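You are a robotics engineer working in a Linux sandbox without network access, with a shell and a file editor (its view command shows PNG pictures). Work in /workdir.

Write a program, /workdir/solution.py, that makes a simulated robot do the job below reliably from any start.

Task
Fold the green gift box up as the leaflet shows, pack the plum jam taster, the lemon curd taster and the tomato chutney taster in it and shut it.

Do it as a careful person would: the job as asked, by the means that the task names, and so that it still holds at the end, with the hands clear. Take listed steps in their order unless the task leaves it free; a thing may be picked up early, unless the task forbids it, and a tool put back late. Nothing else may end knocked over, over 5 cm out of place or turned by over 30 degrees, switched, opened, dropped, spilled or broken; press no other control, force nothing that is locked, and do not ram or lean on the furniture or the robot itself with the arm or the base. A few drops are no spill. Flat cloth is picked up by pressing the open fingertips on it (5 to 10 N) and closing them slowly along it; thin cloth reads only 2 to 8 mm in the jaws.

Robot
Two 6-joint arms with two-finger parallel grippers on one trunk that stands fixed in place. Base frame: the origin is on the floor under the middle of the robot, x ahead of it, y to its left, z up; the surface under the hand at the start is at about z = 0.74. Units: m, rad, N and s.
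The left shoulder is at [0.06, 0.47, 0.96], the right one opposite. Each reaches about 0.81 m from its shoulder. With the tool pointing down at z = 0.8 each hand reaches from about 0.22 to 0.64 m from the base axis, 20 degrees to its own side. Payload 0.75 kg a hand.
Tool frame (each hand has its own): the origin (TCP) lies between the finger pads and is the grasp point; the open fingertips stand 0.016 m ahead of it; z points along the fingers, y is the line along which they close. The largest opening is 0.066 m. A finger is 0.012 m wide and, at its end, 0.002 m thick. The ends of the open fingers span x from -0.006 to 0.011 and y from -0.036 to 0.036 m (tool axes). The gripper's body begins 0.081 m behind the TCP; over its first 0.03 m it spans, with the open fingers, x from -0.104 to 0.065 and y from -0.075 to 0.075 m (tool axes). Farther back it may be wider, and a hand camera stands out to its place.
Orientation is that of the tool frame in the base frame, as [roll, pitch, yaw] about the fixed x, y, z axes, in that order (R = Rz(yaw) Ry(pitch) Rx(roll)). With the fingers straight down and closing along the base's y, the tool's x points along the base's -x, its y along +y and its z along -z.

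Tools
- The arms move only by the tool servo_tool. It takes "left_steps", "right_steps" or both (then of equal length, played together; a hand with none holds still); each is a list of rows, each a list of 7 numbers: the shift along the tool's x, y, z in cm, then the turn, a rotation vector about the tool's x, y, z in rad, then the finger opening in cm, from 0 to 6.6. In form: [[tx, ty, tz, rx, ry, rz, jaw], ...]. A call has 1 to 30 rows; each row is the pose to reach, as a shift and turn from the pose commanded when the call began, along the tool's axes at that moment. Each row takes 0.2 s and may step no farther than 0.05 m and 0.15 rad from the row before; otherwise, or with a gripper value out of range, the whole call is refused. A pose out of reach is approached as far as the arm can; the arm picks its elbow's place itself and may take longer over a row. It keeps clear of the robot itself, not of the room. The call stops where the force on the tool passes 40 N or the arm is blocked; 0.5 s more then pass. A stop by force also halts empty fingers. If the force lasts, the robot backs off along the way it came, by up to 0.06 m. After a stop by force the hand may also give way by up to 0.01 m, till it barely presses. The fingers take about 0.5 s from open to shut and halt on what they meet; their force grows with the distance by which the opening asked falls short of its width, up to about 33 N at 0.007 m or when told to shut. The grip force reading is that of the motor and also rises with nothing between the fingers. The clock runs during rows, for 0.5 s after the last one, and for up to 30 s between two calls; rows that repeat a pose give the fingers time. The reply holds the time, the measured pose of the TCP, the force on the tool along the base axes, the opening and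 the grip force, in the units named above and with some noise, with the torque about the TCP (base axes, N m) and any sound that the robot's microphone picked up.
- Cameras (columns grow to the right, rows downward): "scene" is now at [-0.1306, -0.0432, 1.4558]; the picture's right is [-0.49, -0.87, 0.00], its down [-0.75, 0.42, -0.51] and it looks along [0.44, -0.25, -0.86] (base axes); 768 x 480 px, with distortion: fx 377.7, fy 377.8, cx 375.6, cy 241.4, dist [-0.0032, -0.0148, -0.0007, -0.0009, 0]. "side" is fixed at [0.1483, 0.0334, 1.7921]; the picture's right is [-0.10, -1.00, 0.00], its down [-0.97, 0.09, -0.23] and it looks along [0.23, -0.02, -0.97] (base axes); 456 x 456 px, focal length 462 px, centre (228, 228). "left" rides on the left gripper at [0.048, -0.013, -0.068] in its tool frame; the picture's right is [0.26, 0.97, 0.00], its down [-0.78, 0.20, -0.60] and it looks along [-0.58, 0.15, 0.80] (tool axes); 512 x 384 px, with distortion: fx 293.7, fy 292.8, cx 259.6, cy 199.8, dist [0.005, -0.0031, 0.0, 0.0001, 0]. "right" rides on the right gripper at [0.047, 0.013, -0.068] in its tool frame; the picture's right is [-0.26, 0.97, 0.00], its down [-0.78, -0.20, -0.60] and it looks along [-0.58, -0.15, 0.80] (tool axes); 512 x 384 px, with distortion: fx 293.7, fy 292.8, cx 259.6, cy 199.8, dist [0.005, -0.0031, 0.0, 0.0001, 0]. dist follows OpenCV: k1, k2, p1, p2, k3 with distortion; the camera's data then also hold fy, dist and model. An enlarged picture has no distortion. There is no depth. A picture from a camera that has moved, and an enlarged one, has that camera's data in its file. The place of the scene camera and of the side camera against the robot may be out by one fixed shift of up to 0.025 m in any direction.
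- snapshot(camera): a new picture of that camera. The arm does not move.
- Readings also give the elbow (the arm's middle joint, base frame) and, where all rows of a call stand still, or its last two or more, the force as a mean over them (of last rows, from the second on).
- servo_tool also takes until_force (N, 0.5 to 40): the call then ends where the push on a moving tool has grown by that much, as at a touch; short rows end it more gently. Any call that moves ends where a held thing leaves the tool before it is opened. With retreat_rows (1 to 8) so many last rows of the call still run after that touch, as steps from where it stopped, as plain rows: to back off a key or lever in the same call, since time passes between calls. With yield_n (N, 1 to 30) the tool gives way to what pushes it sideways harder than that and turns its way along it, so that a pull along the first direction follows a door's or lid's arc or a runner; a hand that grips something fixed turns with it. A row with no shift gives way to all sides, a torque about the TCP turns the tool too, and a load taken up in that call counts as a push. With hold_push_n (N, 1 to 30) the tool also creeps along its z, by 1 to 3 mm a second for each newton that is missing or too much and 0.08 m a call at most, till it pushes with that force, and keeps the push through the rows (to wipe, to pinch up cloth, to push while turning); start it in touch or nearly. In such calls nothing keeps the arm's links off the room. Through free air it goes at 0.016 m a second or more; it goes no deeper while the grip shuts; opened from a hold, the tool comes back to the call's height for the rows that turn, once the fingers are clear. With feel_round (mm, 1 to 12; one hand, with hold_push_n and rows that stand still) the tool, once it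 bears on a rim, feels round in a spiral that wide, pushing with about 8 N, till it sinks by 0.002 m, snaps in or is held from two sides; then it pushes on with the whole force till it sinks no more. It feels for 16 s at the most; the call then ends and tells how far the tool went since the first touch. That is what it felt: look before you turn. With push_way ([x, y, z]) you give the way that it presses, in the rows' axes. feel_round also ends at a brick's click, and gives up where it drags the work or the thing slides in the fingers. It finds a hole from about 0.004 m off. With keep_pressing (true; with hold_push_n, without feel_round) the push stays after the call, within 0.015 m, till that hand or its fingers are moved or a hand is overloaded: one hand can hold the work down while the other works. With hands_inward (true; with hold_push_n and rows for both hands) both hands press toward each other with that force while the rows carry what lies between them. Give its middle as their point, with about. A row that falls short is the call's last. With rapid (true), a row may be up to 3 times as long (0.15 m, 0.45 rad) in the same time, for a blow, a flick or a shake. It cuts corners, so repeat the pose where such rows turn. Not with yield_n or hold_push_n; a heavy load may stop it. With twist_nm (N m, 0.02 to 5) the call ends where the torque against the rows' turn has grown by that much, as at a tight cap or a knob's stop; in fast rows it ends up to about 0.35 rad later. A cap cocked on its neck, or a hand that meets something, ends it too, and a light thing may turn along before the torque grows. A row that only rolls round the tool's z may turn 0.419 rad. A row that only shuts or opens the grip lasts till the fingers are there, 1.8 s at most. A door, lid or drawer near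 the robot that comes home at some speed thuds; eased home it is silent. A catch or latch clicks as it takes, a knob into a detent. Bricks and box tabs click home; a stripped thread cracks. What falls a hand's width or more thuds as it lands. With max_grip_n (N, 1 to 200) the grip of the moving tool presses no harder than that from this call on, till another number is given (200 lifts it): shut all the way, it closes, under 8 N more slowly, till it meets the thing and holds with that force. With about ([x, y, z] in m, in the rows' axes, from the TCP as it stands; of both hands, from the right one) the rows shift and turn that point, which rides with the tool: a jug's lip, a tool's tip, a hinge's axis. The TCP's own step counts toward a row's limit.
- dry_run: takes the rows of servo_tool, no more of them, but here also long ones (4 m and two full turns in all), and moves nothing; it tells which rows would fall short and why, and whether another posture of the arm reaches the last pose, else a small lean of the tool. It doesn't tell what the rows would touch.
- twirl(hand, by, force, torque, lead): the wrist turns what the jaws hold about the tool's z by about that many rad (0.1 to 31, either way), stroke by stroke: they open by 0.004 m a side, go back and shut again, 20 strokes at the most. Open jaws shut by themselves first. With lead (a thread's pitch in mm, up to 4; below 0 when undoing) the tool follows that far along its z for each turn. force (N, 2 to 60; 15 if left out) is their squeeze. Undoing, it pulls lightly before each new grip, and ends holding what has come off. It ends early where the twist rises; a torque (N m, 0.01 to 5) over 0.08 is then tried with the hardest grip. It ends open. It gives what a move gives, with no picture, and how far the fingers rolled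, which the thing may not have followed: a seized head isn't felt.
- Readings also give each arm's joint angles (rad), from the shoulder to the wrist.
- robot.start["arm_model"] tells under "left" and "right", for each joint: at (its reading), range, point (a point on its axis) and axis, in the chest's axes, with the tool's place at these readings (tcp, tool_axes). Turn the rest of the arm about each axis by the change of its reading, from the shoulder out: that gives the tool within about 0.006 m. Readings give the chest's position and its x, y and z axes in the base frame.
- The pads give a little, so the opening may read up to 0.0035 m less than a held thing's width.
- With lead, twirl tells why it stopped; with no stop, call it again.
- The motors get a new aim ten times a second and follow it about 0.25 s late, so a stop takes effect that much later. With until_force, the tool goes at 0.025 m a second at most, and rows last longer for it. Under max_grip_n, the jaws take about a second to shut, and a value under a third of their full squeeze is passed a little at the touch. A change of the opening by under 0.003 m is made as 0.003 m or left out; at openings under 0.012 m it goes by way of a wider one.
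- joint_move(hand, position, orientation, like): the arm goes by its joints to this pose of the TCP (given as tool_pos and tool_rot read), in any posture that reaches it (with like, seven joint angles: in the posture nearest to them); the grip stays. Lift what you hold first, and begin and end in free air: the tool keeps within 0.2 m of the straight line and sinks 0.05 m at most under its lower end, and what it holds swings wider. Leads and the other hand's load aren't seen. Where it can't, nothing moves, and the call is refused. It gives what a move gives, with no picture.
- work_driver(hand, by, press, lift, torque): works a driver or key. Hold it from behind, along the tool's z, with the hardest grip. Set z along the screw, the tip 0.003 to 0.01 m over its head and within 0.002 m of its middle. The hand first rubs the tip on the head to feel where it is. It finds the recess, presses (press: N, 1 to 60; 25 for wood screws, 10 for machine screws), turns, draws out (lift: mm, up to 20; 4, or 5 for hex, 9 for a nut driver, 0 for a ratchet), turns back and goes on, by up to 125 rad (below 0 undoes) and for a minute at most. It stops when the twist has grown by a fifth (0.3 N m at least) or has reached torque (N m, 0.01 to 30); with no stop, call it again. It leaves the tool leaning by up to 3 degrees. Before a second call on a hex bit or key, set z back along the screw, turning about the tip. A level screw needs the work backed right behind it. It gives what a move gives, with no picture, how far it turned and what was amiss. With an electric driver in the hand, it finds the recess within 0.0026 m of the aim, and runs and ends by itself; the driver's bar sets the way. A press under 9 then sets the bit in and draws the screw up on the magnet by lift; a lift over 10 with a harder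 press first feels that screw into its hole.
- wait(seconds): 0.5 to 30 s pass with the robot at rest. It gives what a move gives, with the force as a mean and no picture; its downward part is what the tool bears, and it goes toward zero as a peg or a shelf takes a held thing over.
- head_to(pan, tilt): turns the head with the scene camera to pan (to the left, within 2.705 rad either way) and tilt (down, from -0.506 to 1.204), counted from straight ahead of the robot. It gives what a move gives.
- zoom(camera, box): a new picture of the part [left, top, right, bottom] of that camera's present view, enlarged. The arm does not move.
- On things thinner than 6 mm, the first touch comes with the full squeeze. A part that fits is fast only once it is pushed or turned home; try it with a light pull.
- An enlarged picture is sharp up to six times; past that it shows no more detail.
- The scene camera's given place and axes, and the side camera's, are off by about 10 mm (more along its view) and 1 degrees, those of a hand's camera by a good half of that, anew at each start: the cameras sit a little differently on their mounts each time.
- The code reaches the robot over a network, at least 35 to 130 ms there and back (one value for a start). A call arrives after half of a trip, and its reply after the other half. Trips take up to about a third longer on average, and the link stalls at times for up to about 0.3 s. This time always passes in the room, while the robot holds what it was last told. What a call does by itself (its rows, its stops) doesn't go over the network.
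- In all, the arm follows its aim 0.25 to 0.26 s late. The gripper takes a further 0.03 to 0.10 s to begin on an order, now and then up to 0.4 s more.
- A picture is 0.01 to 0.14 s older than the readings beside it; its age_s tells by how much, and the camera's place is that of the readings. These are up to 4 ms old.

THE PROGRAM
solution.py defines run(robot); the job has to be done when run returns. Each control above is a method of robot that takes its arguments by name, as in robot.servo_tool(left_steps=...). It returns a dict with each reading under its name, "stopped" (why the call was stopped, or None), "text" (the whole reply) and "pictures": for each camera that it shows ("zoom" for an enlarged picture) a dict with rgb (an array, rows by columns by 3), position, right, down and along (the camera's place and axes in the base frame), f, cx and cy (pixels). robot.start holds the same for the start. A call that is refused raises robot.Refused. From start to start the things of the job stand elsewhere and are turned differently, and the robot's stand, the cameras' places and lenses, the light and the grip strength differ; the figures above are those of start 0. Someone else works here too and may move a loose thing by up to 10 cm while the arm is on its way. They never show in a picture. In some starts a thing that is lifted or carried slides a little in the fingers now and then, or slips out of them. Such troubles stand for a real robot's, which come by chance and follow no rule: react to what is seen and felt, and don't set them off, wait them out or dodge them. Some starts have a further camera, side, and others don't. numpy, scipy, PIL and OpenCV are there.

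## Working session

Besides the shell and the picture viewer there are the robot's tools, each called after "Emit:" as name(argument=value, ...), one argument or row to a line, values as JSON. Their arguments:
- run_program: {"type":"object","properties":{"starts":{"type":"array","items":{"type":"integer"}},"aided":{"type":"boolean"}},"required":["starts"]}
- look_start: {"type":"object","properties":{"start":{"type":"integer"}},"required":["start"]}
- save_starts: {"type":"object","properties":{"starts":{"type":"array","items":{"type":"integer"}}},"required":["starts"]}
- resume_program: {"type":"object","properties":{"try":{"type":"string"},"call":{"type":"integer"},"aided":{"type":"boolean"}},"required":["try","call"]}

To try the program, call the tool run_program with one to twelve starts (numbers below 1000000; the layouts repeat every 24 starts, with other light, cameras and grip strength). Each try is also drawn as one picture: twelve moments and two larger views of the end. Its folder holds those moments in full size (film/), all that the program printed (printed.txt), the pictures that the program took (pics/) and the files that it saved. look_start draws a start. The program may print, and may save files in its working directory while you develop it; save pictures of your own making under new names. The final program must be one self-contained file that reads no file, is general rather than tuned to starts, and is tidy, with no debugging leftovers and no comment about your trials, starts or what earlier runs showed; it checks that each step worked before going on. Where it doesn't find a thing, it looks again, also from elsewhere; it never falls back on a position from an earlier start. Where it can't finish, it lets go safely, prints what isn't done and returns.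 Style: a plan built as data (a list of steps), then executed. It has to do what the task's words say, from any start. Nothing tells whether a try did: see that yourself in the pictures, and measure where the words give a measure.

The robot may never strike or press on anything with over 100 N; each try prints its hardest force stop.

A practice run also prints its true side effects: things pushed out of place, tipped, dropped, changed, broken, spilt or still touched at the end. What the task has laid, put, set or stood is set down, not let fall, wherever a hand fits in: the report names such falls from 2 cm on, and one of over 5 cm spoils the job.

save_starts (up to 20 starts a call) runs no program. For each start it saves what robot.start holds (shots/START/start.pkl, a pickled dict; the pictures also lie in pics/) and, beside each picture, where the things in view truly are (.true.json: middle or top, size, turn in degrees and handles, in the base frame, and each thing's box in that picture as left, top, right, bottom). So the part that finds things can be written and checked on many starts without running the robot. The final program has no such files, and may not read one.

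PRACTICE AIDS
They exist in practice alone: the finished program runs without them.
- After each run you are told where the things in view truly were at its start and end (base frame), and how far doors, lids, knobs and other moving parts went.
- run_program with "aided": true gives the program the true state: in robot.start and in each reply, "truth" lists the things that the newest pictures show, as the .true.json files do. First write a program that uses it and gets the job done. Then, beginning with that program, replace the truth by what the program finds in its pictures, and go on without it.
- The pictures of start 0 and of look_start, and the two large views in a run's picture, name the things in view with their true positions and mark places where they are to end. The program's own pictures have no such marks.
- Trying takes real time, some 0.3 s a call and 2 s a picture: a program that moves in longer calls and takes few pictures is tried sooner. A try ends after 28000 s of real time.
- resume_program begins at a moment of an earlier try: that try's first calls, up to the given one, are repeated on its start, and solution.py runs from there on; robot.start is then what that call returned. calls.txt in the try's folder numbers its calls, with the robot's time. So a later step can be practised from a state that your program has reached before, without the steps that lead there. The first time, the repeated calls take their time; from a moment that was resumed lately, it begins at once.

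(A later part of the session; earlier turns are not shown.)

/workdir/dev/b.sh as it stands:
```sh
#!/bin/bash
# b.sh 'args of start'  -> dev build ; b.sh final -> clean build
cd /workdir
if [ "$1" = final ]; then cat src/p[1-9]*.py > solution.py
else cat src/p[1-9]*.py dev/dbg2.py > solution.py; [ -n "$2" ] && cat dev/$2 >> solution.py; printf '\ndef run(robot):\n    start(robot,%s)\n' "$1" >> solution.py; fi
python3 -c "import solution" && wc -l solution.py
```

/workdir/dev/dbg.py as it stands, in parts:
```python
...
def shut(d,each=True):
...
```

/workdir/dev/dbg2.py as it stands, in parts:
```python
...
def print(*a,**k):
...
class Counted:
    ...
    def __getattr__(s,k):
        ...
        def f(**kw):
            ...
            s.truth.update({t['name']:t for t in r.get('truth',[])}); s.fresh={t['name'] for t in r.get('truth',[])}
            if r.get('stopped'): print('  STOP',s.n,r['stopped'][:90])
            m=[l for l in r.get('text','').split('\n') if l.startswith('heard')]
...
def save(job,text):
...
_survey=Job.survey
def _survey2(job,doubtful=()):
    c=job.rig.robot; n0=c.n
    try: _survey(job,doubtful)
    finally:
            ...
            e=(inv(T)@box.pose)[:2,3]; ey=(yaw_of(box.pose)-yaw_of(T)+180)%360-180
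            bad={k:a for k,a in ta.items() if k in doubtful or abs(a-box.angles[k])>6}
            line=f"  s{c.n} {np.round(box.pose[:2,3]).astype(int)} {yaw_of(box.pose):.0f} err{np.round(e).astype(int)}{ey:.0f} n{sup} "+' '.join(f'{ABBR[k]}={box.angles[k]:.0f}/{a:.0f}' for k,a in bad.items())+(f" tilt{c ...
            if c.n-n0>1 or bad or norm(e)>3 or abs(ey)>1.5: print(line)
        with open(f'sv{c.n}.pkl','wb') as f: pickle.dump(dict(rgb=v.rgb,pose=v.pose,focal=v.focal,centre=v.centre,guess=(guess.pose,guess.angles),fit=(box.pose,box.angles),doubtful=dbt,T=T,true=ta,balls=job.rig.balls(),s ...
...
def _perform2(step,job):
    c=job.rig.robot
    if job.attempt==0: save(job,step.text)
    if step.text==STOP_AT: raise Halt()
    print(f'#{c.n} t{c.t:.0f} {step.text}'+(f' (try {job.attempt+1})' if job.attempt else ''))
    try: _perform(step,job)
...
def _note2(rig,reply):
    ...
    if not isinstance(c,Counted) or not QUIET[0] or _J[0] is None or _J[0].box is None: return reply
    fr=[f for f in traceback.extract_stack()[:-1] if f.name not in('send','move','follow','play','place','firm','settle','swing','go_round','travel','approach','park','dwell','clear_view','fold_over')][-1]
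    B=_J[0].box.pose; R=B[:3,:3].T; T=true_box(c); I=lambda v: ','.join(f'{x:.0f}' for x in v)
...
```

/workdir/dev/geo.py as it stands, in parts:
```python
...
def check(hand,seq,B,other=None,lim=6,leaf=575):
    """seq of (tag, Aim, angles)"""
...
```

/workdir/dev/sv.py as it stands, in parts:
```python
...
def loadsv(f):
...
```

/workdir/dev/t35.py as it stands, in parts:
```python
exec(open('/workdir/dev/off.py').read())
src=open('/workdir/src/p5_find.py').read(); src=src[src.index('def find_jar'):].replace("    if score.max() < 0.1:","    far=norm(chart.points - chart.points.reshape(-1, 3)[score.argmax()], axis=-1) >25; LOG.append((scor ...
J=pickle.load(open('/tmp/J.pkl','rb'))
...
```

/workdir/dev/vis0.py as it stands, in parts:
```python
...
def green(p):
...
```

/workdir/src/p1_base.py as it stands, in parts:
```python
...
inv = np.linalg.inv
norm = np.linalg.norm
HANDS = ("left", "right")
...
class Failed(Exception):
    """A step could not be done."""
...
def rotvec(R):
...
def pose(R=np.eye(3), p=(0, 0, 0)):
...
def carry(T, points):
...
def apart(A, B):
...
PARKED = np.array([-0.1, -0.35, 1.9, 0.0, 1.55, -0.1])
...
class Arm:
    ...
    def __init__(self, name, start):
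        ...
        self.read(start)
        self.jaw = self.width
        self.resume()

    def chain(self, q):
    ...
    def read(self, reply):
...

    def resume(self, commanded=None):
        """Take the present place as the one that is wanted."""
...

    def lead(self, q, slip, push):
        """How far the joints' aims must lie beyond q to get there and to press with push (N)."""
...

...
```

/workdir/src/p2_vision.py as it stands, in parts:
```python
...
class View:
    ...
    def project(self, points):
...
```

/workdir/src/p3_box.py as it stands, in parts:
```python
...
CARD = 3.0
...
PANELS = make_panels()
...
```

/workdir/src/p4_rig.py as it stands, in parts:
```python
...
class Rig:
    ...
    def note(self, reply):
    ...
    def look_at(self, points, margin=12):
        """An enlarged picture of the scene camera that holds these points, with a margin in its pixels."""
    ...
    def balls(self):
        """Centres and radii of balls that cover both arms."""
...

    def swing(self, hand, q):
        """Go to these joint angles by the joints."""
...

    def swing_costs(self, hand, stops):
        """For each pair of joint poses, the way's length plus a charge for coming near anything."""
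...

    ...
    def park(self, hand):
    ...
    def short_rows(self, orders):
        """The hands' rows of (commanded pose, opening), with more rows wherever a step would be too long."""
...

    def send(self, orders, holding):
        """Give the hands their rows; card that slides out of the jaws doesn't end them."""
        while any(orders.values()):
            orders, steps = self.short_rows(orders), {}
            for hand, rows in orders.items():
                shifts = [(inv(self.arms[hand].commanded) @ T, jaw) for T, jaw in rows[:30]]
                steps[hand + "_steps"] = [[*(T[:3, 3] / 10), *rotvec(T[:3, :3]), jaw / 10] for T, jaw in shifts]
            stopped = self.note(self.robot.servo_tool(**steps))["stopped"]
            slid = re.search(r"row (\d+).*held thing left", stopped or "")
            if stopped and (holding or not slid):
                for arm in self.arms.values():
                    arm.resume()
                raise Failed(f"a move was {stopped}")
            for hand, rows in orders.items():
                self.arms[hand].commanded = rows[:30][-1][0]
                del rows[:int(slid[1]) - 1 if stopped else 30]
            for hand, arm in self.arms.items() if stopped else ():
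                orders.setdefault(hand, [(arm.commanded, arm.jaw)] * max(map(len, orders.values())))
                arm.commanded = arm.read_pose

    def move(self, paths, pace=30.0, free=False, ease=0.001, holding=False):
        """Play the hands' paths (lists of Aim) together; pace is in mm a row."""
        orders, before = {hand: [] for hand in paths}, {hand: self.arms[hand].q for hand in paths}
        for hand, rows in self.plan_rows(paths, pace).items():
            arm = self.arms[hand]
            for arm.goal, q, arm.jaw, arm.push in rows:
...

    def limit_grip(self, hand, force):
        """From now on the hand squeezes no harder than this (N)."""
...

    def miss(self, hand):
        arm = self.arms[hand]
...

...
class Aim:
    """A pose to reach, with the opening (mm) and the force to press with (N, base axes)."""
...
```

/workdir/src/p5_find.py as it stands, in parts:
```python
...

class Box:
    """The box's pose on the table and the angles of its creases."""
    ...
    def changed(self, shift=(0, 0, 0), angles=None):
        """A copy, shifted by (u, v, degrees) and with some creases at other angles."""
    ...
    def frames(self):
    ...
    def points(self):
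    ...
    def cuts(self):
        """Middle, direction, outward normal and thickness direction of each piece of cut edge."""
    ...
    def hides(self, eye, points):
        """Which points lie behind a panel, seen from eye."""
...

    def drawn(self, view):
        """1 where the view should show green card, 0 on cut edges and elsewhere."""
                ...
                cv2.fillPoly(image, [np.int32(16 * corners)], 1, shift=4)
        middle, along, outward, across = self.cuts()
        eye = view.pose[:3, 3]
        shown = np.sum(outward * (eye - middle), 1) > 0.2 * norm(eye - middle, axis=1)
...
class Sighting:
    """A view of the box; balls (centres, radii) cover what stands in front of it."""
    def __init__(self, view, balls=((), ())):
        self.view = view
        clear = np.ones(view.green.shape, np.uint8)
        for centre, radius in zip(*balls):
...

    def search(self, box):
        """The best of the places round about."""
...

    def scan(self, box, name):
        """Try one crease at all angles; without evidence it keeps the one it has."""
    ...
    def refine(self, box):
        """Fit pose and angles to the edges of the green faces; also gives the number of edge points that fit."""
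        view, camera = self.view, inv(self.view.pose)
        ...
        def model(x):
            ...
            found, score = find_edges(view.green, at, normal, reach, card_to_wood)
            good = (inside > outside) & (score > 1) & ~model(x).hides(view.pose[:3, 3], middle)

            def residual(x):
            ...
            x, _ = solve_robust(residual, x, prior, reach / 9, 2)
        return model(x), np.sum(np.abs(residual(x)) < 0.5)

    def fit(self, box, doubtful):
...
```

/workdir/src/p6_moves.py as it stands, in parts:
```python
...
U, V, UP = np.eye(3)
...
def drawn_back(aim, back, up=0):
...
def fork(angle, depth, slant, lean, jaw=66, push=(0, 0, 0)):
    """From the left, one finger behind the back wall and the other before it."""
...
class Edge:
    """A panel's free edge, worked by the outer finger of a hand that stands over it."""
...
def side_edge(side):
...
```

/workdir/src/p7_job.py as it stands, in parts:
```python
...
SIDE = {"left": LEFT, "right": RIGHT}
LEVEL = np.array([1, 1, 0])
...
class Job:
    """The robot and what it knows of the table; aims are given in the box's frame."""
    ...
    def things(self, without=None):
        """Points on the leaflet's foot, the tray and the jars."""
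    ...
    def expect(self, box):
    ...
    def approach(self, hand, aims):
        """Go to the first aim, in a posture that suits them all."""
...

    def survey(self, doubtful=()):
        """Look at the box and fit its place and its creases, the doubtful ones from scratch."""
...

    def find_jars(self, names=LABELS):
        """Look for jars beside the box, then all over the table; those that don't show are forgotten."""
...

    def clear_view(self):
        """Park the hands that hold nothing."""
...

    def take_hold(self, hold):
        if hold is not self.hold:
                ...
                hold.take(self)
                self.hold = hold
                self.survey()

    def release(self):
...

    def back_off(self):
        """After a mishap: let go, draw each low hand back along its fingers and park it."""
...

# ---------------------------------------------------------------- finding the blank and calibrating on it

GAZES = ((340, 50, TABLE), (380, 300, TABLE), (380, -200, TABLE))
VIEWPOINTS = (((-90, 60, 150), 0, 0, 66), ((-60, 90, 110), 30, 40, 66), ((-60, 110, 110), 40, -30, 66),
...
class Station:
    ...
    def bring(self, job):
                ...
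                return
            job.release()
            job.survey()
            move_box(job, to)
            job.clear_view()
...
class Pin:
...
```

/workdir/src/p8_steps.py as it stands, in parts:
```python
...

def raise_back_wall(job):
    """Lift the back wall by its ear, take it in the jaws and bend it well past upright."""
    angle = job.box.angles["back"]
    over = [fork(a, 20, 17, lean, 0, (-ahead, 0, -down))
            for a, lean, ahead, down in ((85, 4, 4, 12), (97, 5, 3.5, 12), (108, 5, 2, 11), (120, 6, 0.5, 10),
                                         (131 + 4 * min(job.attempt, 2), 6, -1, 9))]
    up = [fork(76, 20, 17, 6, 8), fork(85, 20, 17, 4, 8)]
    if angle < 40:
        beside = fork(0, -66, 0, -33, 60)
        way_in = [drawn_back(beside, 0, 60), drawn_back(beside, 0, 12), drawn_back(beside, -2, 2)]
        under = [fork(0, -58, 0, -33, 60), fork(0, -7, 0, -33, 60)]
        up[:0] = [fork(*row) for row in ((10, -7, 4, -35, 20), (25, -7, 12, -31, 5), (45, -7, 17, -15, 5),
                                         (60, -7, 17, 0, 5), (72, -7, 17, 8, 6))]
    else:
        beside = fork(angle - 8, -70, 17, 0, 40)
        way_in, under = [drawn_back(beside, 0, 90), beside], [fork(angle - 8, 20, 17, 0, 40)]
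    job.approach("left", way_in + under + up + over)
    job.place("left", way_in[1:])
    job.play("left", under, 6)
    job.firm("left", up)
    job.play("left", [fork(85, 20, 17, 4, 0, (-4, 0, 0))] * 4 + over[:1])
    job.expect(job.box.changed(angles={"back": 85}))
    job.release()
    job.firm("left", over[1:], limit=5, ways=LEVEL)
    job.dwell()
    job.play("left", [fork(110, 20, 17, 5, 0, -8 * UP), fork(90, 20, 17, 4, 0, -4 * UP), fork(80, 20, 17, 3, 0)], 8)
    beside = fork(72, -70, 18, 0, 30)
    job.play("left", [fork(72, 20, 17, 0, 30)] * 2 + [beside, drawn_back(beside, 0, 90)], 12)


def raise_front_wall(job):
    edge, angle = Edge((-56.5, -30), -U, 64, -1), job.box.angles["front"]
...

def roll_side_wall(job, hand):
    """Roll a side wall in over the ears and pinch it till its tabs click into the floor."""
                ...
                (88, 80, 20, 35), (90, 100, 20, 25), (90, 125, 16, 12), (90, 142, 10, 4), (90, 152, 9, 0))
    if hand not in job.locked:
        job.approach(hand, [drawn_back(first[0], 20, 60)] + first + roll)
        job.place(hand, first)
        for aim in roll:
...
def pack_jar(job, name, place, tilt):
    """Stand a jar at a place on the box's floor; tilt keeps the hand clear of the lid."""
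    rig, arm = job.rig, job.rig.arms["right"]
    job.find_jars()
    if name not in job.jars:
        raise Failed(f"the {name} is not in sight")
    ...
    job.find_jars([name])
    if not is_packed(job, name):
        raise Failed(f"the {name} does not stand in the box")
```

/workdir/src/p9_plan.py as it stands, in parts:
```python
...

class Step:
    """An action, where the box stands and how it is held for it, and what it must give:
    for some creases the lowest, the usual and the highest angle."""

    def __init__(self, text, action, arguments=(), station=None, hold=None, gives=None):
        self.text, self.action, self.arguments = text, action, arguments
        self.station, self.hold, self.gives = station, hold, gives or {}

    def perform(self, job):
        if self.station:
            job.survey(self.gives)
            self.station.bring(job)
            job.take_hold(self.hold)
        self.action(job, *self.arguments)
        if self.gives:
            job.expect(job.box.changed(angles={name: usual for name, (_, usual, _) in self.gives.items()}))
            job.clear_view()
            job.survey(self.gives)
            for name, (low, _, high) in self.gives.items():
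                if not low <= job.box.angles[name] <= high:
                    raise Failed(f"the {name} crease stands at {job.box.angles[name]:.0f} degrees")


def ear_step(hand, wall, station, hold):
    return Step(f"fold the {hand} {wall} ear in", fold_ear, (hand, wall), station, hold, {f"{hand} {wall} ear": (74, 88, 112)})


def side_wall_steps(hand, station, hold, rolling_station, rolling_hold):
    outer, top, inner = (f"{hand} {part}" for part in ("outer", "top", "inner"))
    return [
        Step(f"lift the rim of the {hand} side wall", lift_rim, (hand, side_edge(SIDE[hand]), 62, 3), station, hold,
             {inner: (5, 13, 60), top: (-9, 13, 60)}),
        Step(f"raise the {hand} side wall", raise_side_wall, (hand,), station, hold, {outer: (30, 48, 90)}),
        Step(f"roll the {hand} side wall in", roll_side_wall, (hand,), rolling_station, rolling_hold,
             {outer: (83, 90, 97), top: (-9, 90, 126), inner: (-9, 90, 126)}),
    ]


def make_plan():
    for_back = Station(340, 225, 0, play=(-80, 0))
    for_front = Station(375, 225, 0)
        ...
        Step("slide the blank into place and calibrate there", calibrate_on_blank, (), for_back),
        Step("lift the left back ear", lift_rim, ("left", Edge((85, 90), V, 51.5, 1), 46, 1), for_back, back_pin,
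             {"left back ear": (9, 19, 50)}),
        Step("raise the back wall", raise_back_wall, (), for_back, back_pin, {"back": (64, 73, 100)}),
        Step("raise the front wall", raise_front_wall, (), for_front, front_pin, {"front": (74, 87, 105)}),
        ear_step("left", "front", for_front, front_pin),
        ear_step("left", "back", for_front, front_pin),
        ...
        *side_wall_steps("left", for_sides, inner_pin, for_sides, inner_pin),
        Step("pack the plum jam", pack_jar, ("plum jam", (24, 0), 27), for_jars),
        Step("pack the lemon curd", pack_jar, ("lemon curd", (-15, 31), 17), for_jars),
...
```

View /tmp/m.png

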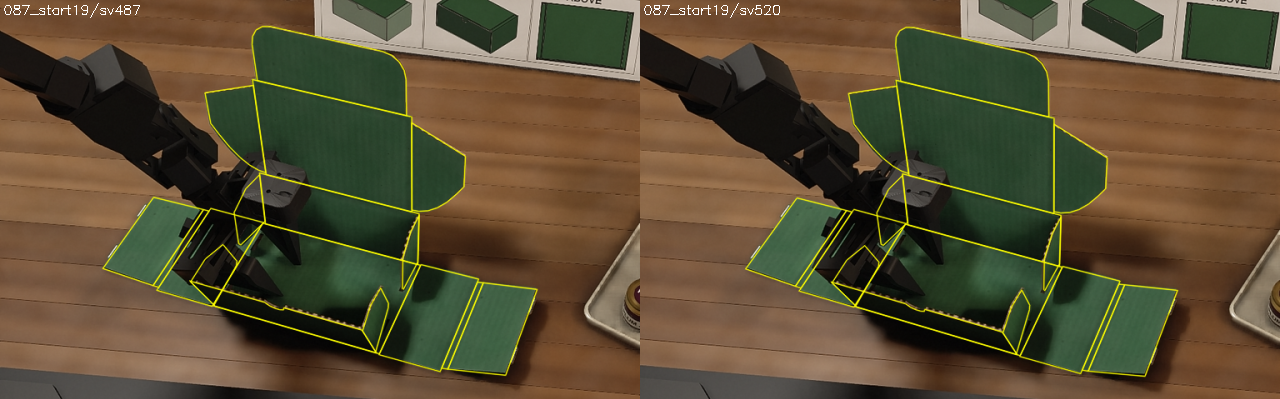

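```bash
cd /workdir; cp -r src old/src_b; python3 - <<'EOF'
import re
def sub(f,a,b,n=1):
    s=open('src/'+f).read(); assert s.count(a)>=1,(f,a[:60]); open('src/'+f,'w').write(s.replace(a,b) if n==0 else s.replace(a,b,n))
def between(f,a,z,b):
    s=open('src/'+f).read(); i=s.index(a); j=s.index(z,i) if z else len(s); open('src/'+f,'w').write(s[:i]+b+s[j:])

# ---- rig
between('p4_rig.py','    def swing(self, hand, q):','    def swing_costs','''    def command(self, hand, T, like):
        """Set the arm's aim to the nominal pose T by its joints, whatever its aim was before."""
        self.note(self.robot.joint_move(
            hand=hand, position=list(T[:3, 3] / 1000), like=list(np.insert(like, 2, 0.0)),
            orientation=list(Rotation.from_matrix(T[:3, :3]).as_euler("xyz"))))
        self.arms[hand].commanded = self.arms[hand].read_pose if self.reply["stopped"] else T

    def swing(self, hand, q):
        """Go to these joint angles by the joints."""
        self.command(hand, self.arms[hand].chain(q)[0], q)
        self.arms[hand].resume()

    def relax(self, hand):
        """Stay in place without pressing on anything."""
        arm = self.arms[hand]
        self.swing(hand, arm.q + arm.lead(arm.q, 0, np.zeros(3)))

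''')
between('p4_rig.py','    def send(self, orders, holding):','    def move(self','''    def send(self, orders, holding):
        """Give the hands their rows; card that slides out of the jaws doesn't end them."""
        while any(orders.values()):
            orders, steps = self.short_rows(orders), {}
            for hand, rows in orders.items():
                shifts = [(inv(self.arms[hand].commanded) @ T, jaw) for T, jaw in rows[:30]]
                steps[hand + "_steps"] = [[*(T[:3, 3] / 10), *rotvec(T[:3, :3]), jaw / 10] for T, jaw in shifts]
            stopped = self.note(self.robot.servo_tool(**steps))["stopped"]
            slid = re.search(r"row (\\d+).*held thing left", stopped or "")
            for hand, arm in self.arms.items():
                if stopped and hand not in orders:
                    self.command(hand, arm.commanded, arm.q)
            if stopped and (holding or not slid):
                for hand in orders:
                    self.relax(hand)
                raise Failed(f"a move was {stopped}")
            for hand, rows in orders.items():
                if slid:
                    del rows[:int(slid[1]) - 1]
                    self.command(hand, rows[0][0], self.arms[hand].q)
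                else:
                    self.arms[hand].commanded = rows[:30][-1][0]
                    del rows[:30]

''')
between('p4_rig.py','    def limit_grip','    def miss','')
between('p1_base.py','    def resume(self','    def lead','''    def resume(self):
        """Take the present place as the one that is wanted."""
        self.want, self.goal = self.q.copy(), self.pose
        self.slip, self.push = np.zeros(6), np.zeros(3)

''')
sub('p1_base.py','        self.jaw = self.width\n','        self.jaw, self.commanded = self.width, self.read_pose\n')

# ---- sighting
between('p5_find.py','    def drawn(self, view):','        middle, along, outward, across = self.cuts()\n        eye','''    def faces(self):
        """The corners of both faces of each panel."""
        return [carry(F, np.insert(panel.outline, 2, z, 1))
                for F, panel in zip(self.frames(), PANELS.values()) for z in (0, CARD)]

    def drawn(self, view):
        """1 where the view should show green card, 0 on cut edges and elsewhere."""
        image = silhouette(view, self.faces())
''')
sub('p5_find.py','class Box:','''def silhouette(view, faces):
    image = np.zeros(view.green.shape, np.uint8)
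    for corners in faces:
        cv2.fillPoly(image, [np.int32(16 * view.project(corners))], 1, shift=4)
    return image


class Box:''')
sub('p5_find.py','clear = np.ones(view.green.shape, np.uint8)','self.clear = clear = np.ones(view.green.shape, np.uint8)')
between('p5_find.py','    def search(self, box):','    def scan','''    def search(self, box, count=3):
        """The likeliest places for the box round about, one for each of the best turns."""
        faces, places = Box(np.eye(4), box.angles).faces()[::2], []

        def score(other):
            return cv2.sumElems(self.evidence * silhouette(self.view, [carry(other.pose, face) for face in faces]))[0]

        for turn in range(-60, 61, 15):
            shifts = itertools.product(range(-140, 141, 35), range(-175, 176, 35), [turn])
            places.append(max(map(box.changed, shifts), key=score))
        return sorted(places, key=score)[-count:]

''')
sub('p5_find.py','also gives the number of edge points that fit','also gives the share of those in sight that fit')
sub('p5_find.py','''            good = (inside > outside) & (score > 1) & ~model(x).hides(view.pose[:3, 3], middle)
''','''            shown = (inside > outside) & ~model(x).hides(view.pose[:3, 3], middle)
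            good = shown & (score > 1)
''')
sub('p5_find.py','''        return model(x), np.sum(np.abs(residual(x)) < 0.5)
''','''        unhidden = shown & (map_coordinates(self.clear, at.T[::-1], order=0) > 0)
        return model(x), np.sum(np.abs(residual(x)) < 0.5) / (np.sum(unhidden | good) + 10)
''')

# ---- job
between('p7_job.py','    def survey(self','    def find_jars','''    def survey(self, likely=None):
        """Look at the box and fit its place and its creases; likely gives new angles that some may have now."""
        doubtful = list(likely or ())
        guesses = [self.box.changed(angles=likely), self.box][:2 if likely else 1]
        for _ in range(3):
            sighting = Sighting(self.rig.look_at(np.vstack([guess.points() for guess in guesses])), self.rig.balls())
            for guess in guesses:
                box, agreement = sighting.fit(guess, doubtful)
                if agreement > 0.4 and apart(guess.pose, box.pose)[0] < 25:
                    return self.expect(box)
            wide = Sighting(self.rig.look_at(self.box.points(), 70), self.rig.balls())
            found = [wide.fit(place, doubtful)[0] for guess in guesses for place in wide.search(guess)]
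            guesses = [max(found, key=wide.score)]
            doubtful = [name for name in PANELS if name not in self.fixed()]
        raise Failed("the box does not show clearly")

    def fixed(self):
        """The panels that can't move any more."""
        parts = [f"{hand} {part}" for hand in self.locked for part in ("outer", "top", "inner", "front ear", "back ear")]
        return ["floor"] + parts + ["front", "back"] * bool(parts)

    def confirm(self):
        """Is the box still where it was?"""
        before = self.box.pose
        self.survey()
        distance, turn = apart(before, self.box.pose)
        if distance > 12 or turn > 0.08:
            raise Failed("the box has been moved")

''')
sub('p7_job.py','''                self.hold = hold
                self.survey()
''','''                self.hold = hold
                self.confirm()
''')
between('p7_job.py','    def back_off(self):','\n\n# ---------------------------------------------------------------- finding the blank','''    def withdraw(self, hand):
        """Open a hand, draw it back along its fingers and park it."""
        arm = self.rig.arms[hand]
        for back, up in ((85, 25), (50, 50), (0, 80)):
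            if np.abs(arm.q - PARKED).max() < 0.1:
                return
            try:
                self.rig.relax(hand)
                here = Aim(arm.pose, min(66, arm.width + (12 if arm.width > 36 else 36)))
                self.rig.move({hand: [here, here, here, drawn_back(here, back), drawn_back(here, back, up)]}, 12)
                break
            except (Failed, self.rig.robot.Refused):
                continue
        self.rig.park(hand)

    def back_off(self):
        """After a mishap: take the working hand away, then the one that holds the box."""
        hold, self.station = self.hold, None
        for hand in HANDS:
            if hold is None or hand != hold.hand:
                self.withdraw(hand)
        try:
            self.release()
        except (Failed, self.rig.robot.Refused):
            self.withdraw(hold.hand)
''')
sub('p7_job.py','''            job.release()
            job.survey()
            move_box''','''            if job.hold:
                job.release()
                job.survey()
            move_box''')

# ---- back wall
between('p8_steps.py','def raise_back_wall','def raise_front_wall','''def raise_back_wall(job):
    """Lift the back wall by its ear, take it in the jaws and bend it well past upright."""
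    angle = job.box.angles["back"]
    over = [fork(a, 20, 17, lean, 0, -down * UP) for a, lean, down in (
        (78, 4, 12), (95, 5, 12), (108, 5, 11), (120, 6, 10), (131 + 4 * min(job.attempt, 2), 6, 9))]
    if angle < 50:
        beside = fork(0, -66, 0, -33, 60)
        way_in = [drawn_back(beside, 0, 60), drawn_back(beside, 0, 12), drawn_back(beside, -2, 2)]
        lift = [fork(0, -58, 0, -33, 60), fork(0, -7, 0, -33, 60), fork(10, -7, 4, -35, 20)]
        lift += [fork(a, -7, slant, lean, 0) for a, slant, lean in (
            (24, 12, -31), (24, 12, -31), (24, 12, -31), (45, 17, -15), (62, 17, 0), (80, 17, 4), (95, 17, 4))]
        slide = [fork(74, -7, 17, 4, 0), fork(70, -7, 17, 4, 24), fork(70, -7, 17, 4, 24), fork(70, 20, 17, 4, 24)]
    else:
        beside = fork(angle - 4, -70, 17, 0, 40)
        way_in, lift, slide = [drawn_back(beside, 0, 90), beside], [], [fork(angle - 4, 20, 17, 0, 40)]
    job.approach("left", way_in + lift + slide + over)
    job.place("left", way_in[1:])
    if lift:
        job.play("left", lift, 6)
        job.dwell(2)
    job.play("left", slide + [fork(74, 20, 17, 4, 0)] * 4 + over[:1], 7)
    job.expect(job.box.changed(angles={"back": 78}))
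    job.release()
    job.firm("left", over[1:], limit=5, ways=LEVEL)
    job.dwell()
    job.play("left", [fork(110, 20, 17, 5, 0, -8 * UP), fork(90, 20, 17, 4, 0, -4 * UP), fork(80, 20, 17, 3, 0)], 8)
    beside = fork(72, -70, 18, 0, 30)
    job.play("left", [fork(72, 20, 17, 0, 30)] * 2 + [beside, drawn_back(beside, 0, 90)], 12)


''')
# ---- roll
sub('p8_steps.py','''    if hand not in job.locked:
        job.approach(hand, [drawn_back(first[0], 20, 60)] + first + roll)''','''    if rolled > 75:
        first, roll = aims((88, 80, 20, 35, 51, 60)), roll[-5:]
    if hand not in job.locked:
        job.approach(hand, [drawn_back(first[0], 20, 60)] + first + roll)''')

# ---- plan
between('p9_plan.py','class Step:','def make_plan','''class Step:
    """An action, with where the box stands and how it is held for it. It is done when the creases in gives
    together fall short of their usual angles by less than slack, and check, if there is one, agrees."""

    def __init__(self, text, action, arguments=(), station=None, hold=None, gives=None, slack=12, check=None):
        self.text, self.action, self.arguments = text, action, arguments
        self.station, self.hold = station, hold
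        self.gives, self.slack, self.check = gives or {}, slack, check
        self.failures = 0

    def has_result(self, job):
        short = sum(usual - job.box.angles[name] for name, usual in self.gives.items())
        return short < self.slack and (self.check is None or self.check(job, self.arguments[0]))

    def perform(self, job):
        job.attempt = self.failures
        if self.station:
            self.station.bring(job)
            job.take_hold(self.hold)
        self.action(job, *self.arguments)
        if self.gives:
            job.clear_view(self.gives)
            job.survey(self.gives)
        if not self.has_result(job):
            found = [f"the {name} crease stands at {job.box.angles[name]:.0f} degrees" for name in self.gives]
            raise Failed(", ".join(found) or "it is not where it should be")


def ear_step(hand, wall, station, hold):
    return Step(f"fold the {hand} {wall} ear in", fold_ear, (hand, wall), station, hold, {f"{hand} {wall} ear": 88}, 14)


def side_wall_steps(hand, station, hold, rolling_station, rolling_hold):
    outer, top, inner = (f"{hand} {part}" for part in ("outer", "top", "inner"))
    return [
        Step(f"lift the rim of the {hand} side wall", lift_rim, (hand, side_edge(SIDE[hand]), 62, 3), station, hold,
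             {inner: 12, top: 10, outer: 0}, 11),
        Step(f"raise the {hand} side wall", raise_side_wall, (hand,), station, hold, {outer: 48}, 18),
        Step(f"roll the {hand} side wall in", roll_side_wall, (hand,), rolling_station, rolling_hold,
             {outer: 90, top: 90, inner: 90}, 40, is_locked),
    ]


def pack_step(name, place, tilt, station):
    return Step(f"pack the {name}", pack_jar, (name, place, tilt), station, check=is_packed)


''')
between('p9_plan.py','        Step("lift the left back ear"','        ear_step("left", "front"','''        Step("lift the left back ear", lift_rim, ("left", Edge((85, 90), V, 51.5, 1), 46, 1), for_back, back_pin,
             {"left back ear": 19, "back": 0}, 10),
        Step("raise the back wall", raise_back_wall, (), for_back, back_pin, {"back": 73}, 9),
        Step("raise the front wall", raise_front_wall, (), for_front, front_pin, {"front": 87}, 13),
''')
between('p9_plan.py','        Step("pack the plum jam"',None,'''        pack_step("plum jam", (24, 0), 27, for_jars),
        pack_step("lemon curd", (-15, 31), 17, for_jars),
        pack_step("tomato chutney", (-15, -31), 17, for_jars),
        Step("fold the flap", fold_flap, (), for_lid, right_grip, {"flap": 78}, 10),
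        Step("fold the left wing", fold_wing, ("left",), for_lid, right_grip, {"left wing": 98}),
        Step("fold the right wing", fold_wing, ("right",), for_lid, FrontHold("left"), {"right wing": 98}),
        Step("shut the lid", shut_lid, (), for_lid, TopHold(), {"lid": 90}, 6),
        Step("take the hands away", Job.release),
    ]


def recover(job, plan, index):
    """After a failed step: clear the hands, see how things stand and give the step to go on with."""
    job.back_off()
    if plan[index].station is None:
        return index
    before, step = plan[index - 1:index + 1]
    job.survey({name: job.box.angles[name] for name in before.gives if name not in job.fixed()} | step.gives)
    if not before.has_result(job):
        return index - 1
    return index + bool(step.gives and step.has_result(job))


def execute(job, plan, attempts=4):
    """Do the steps in turn, each till it has worked; gives those that are left undone."""
    index, troubles = 0, (Failed, job.rig.robot.Refused)
    while index < len(plan) and plan[index].failures < attempts:
        try:
            plan[index].perform(job)
            index += 1
        except troubles as trouble:
            print(f"Could not {plan[index].text}: {trouble}.")
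            plan[index].failures += 1
            try:
                index = recover(job, plan, index)
            except troubles as further:
                print(f"Could not recover: {further}.")
    return plan[index:]


def run(robot):
    undone = execute(Job(robot), make_plan())
    print("Not done: " + "; ".join(step.text for step in undone) if undone else "The box is packed and shut.")
''')
sub('p8_steps.py','def roll_side_wall','def is_locked(job, hand):\n    return hand in job.locked\n\n\ndef roll_side_wall')
sub('p8_steps.py','''    if hand not in job.locked:
        raise Failed("the tabs did not click")
''','')
sub('p8_steps.py','''    if not is_packed(job, name):
        raise Failed(f"the {name} does not stand in the box")
''','')
between('p7_job.py','    def clear_view(self):','    def take_hold','''    def clear_view(self, likely=None):
        """Park the hands that hold nothing; likely gives new angles that some creases may have now."""
        if likely:
            self.rig.obstacle = np.vstack([self.box.changed(angles=likely).points(), self.things()])
        for hand in HANDS:
            if self.hold is None or hand != self.hold.hand:
                self.rig.park(hand)

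''')
s=open('dev/dbg2.py').read()
s=s.replace("def _survey2(job,doubtful=()):\n    c=job.rig.robot; n0=c.n\n    try: _survey(job,doubtful)","def _survey2(job,likely=None):\n    c=job.rig.robot; n0=c.n; doubtful=list(likely or ())\n    try: _survey(job,likely)")
s=s.replace('n{sup} "','q{sup:.2f} "').replace("or abs(ey)>1.5: print","or abs(ey)>1.5 or sup<0.55: print")
s=s.replace("    if job.attempt==0: save(job,step.text)","    save(job,step.text)").replace("(f' (try {job.attempt+1})' if job.attempt else '')","(f' (try {step.failures+1})' if step.failures else '')")
s=s.replace("bad={k:a for k,a in ta.items() if k in doubtful or abs(a-box.angles[k])>6}","bad={k:a for k,a in ta.items() if k in doubtful or abs(a-box.angles[k])>8}|{k:np.nan for k in doubtful if k not in ta}")
s=s.replace("print('  STOP',s.n,r['stopped'][:90])","print('  STOP',s.n,r['stopped'][11:].replace('the held thing left the tool; the commanded pose is now the measured one','slid')[:90])")
s=s.replace("not in('send',","not in('send','command','relax',")
open('dev/dbg2.py','w').write(s)
EOF
cat > dev/t39.py <<'EOF'
exec(open('/workdir/dev/sv.py').read())
import time
for a in sys.argv[1:]:
  for n in a.split(':')[1].split(','):
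    d=loadsv(f'/workdir/runs/{a.split(":")[0]}/sv{n}.pkl'); sg=Sighting(d['view'],d['balls']); t=time.time(); box,q=sg.fit(Box(*d['fit']),d['doubtful'])
    print(a.split(':')[0],n,f"e{norm((inv(d['T'])@box.pose)[:2,3]):.0f} q{q:.2f} t{time.time()-t:.1f}",{k:round(box.angles[k]) for k in d['doubtful']})
t=time.time(); sg.search(box); print(time.time()-t)
EOF
python3 dev/t39.py 087_start15:7,56,152,222,293,348 087_start19:359,487,520,693,696,739,742 089_start19:485; dev/b.sh 'attempts=3'
```

```text
087_start15 7 e22 q0.58 t0.3 {}
087_start15 56 e3 q0.53 t0.2 {}
087_start15 152 e6 q0.70 t0.2 {}
087_start15 222 e98 q0.07 t0.5 {'back': 99}
087_start15 293 e104 q0.10 t0.3 {}
087_start15 348 e102 q0.09 t0.2 {}
087_start19 359 e1 q0.62 t0.2 {}
087_start19 487 e1 q0.85 t0.8 {'right inner': 0, 'right top': 14}
087_start19 520 e2 q0.86 t0.8 {'right inner': 3, 'right top': 14}
087_start19 693 e2 q0.76 t1.1 {'right outer': 52, 'right top': 100, 'right inner': 11}
087_start19 696 e2 q0.64 t0.2 {}
087_start19 739 e2 q0.55 t1.1 {'right outer': 55, 'right top': 12, 'right inner': 105}
087_start19 742 e2 q0.64 t0.2 {}
089_start19 485 e1 q0.82 t0.8 {'right inner': 0, 'right top': 14}
0.3823106288909912
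2096 solution.py
```

```bash
cd /workdir; sed -i 's/agreement > 0.4/agreement > 0.3/' src/p7_job.py; python3 - <<'EOF'
s=open('/workdir/src/p8_steps.py').read()
s=s.replace('''    rig, arm = job.rig, job.rig.arms["right"]
    job.find_jars()''','''    rig, arm = job.rig, job.rig.arms["right"]
    job.survey()
    job.find_jars()''')
open('/workdir/src/p8_steps.py','w').write(s)
EOF
dev/b.sh 'attempts=3'; nproc
```

```text
2097 solution.py
2
```

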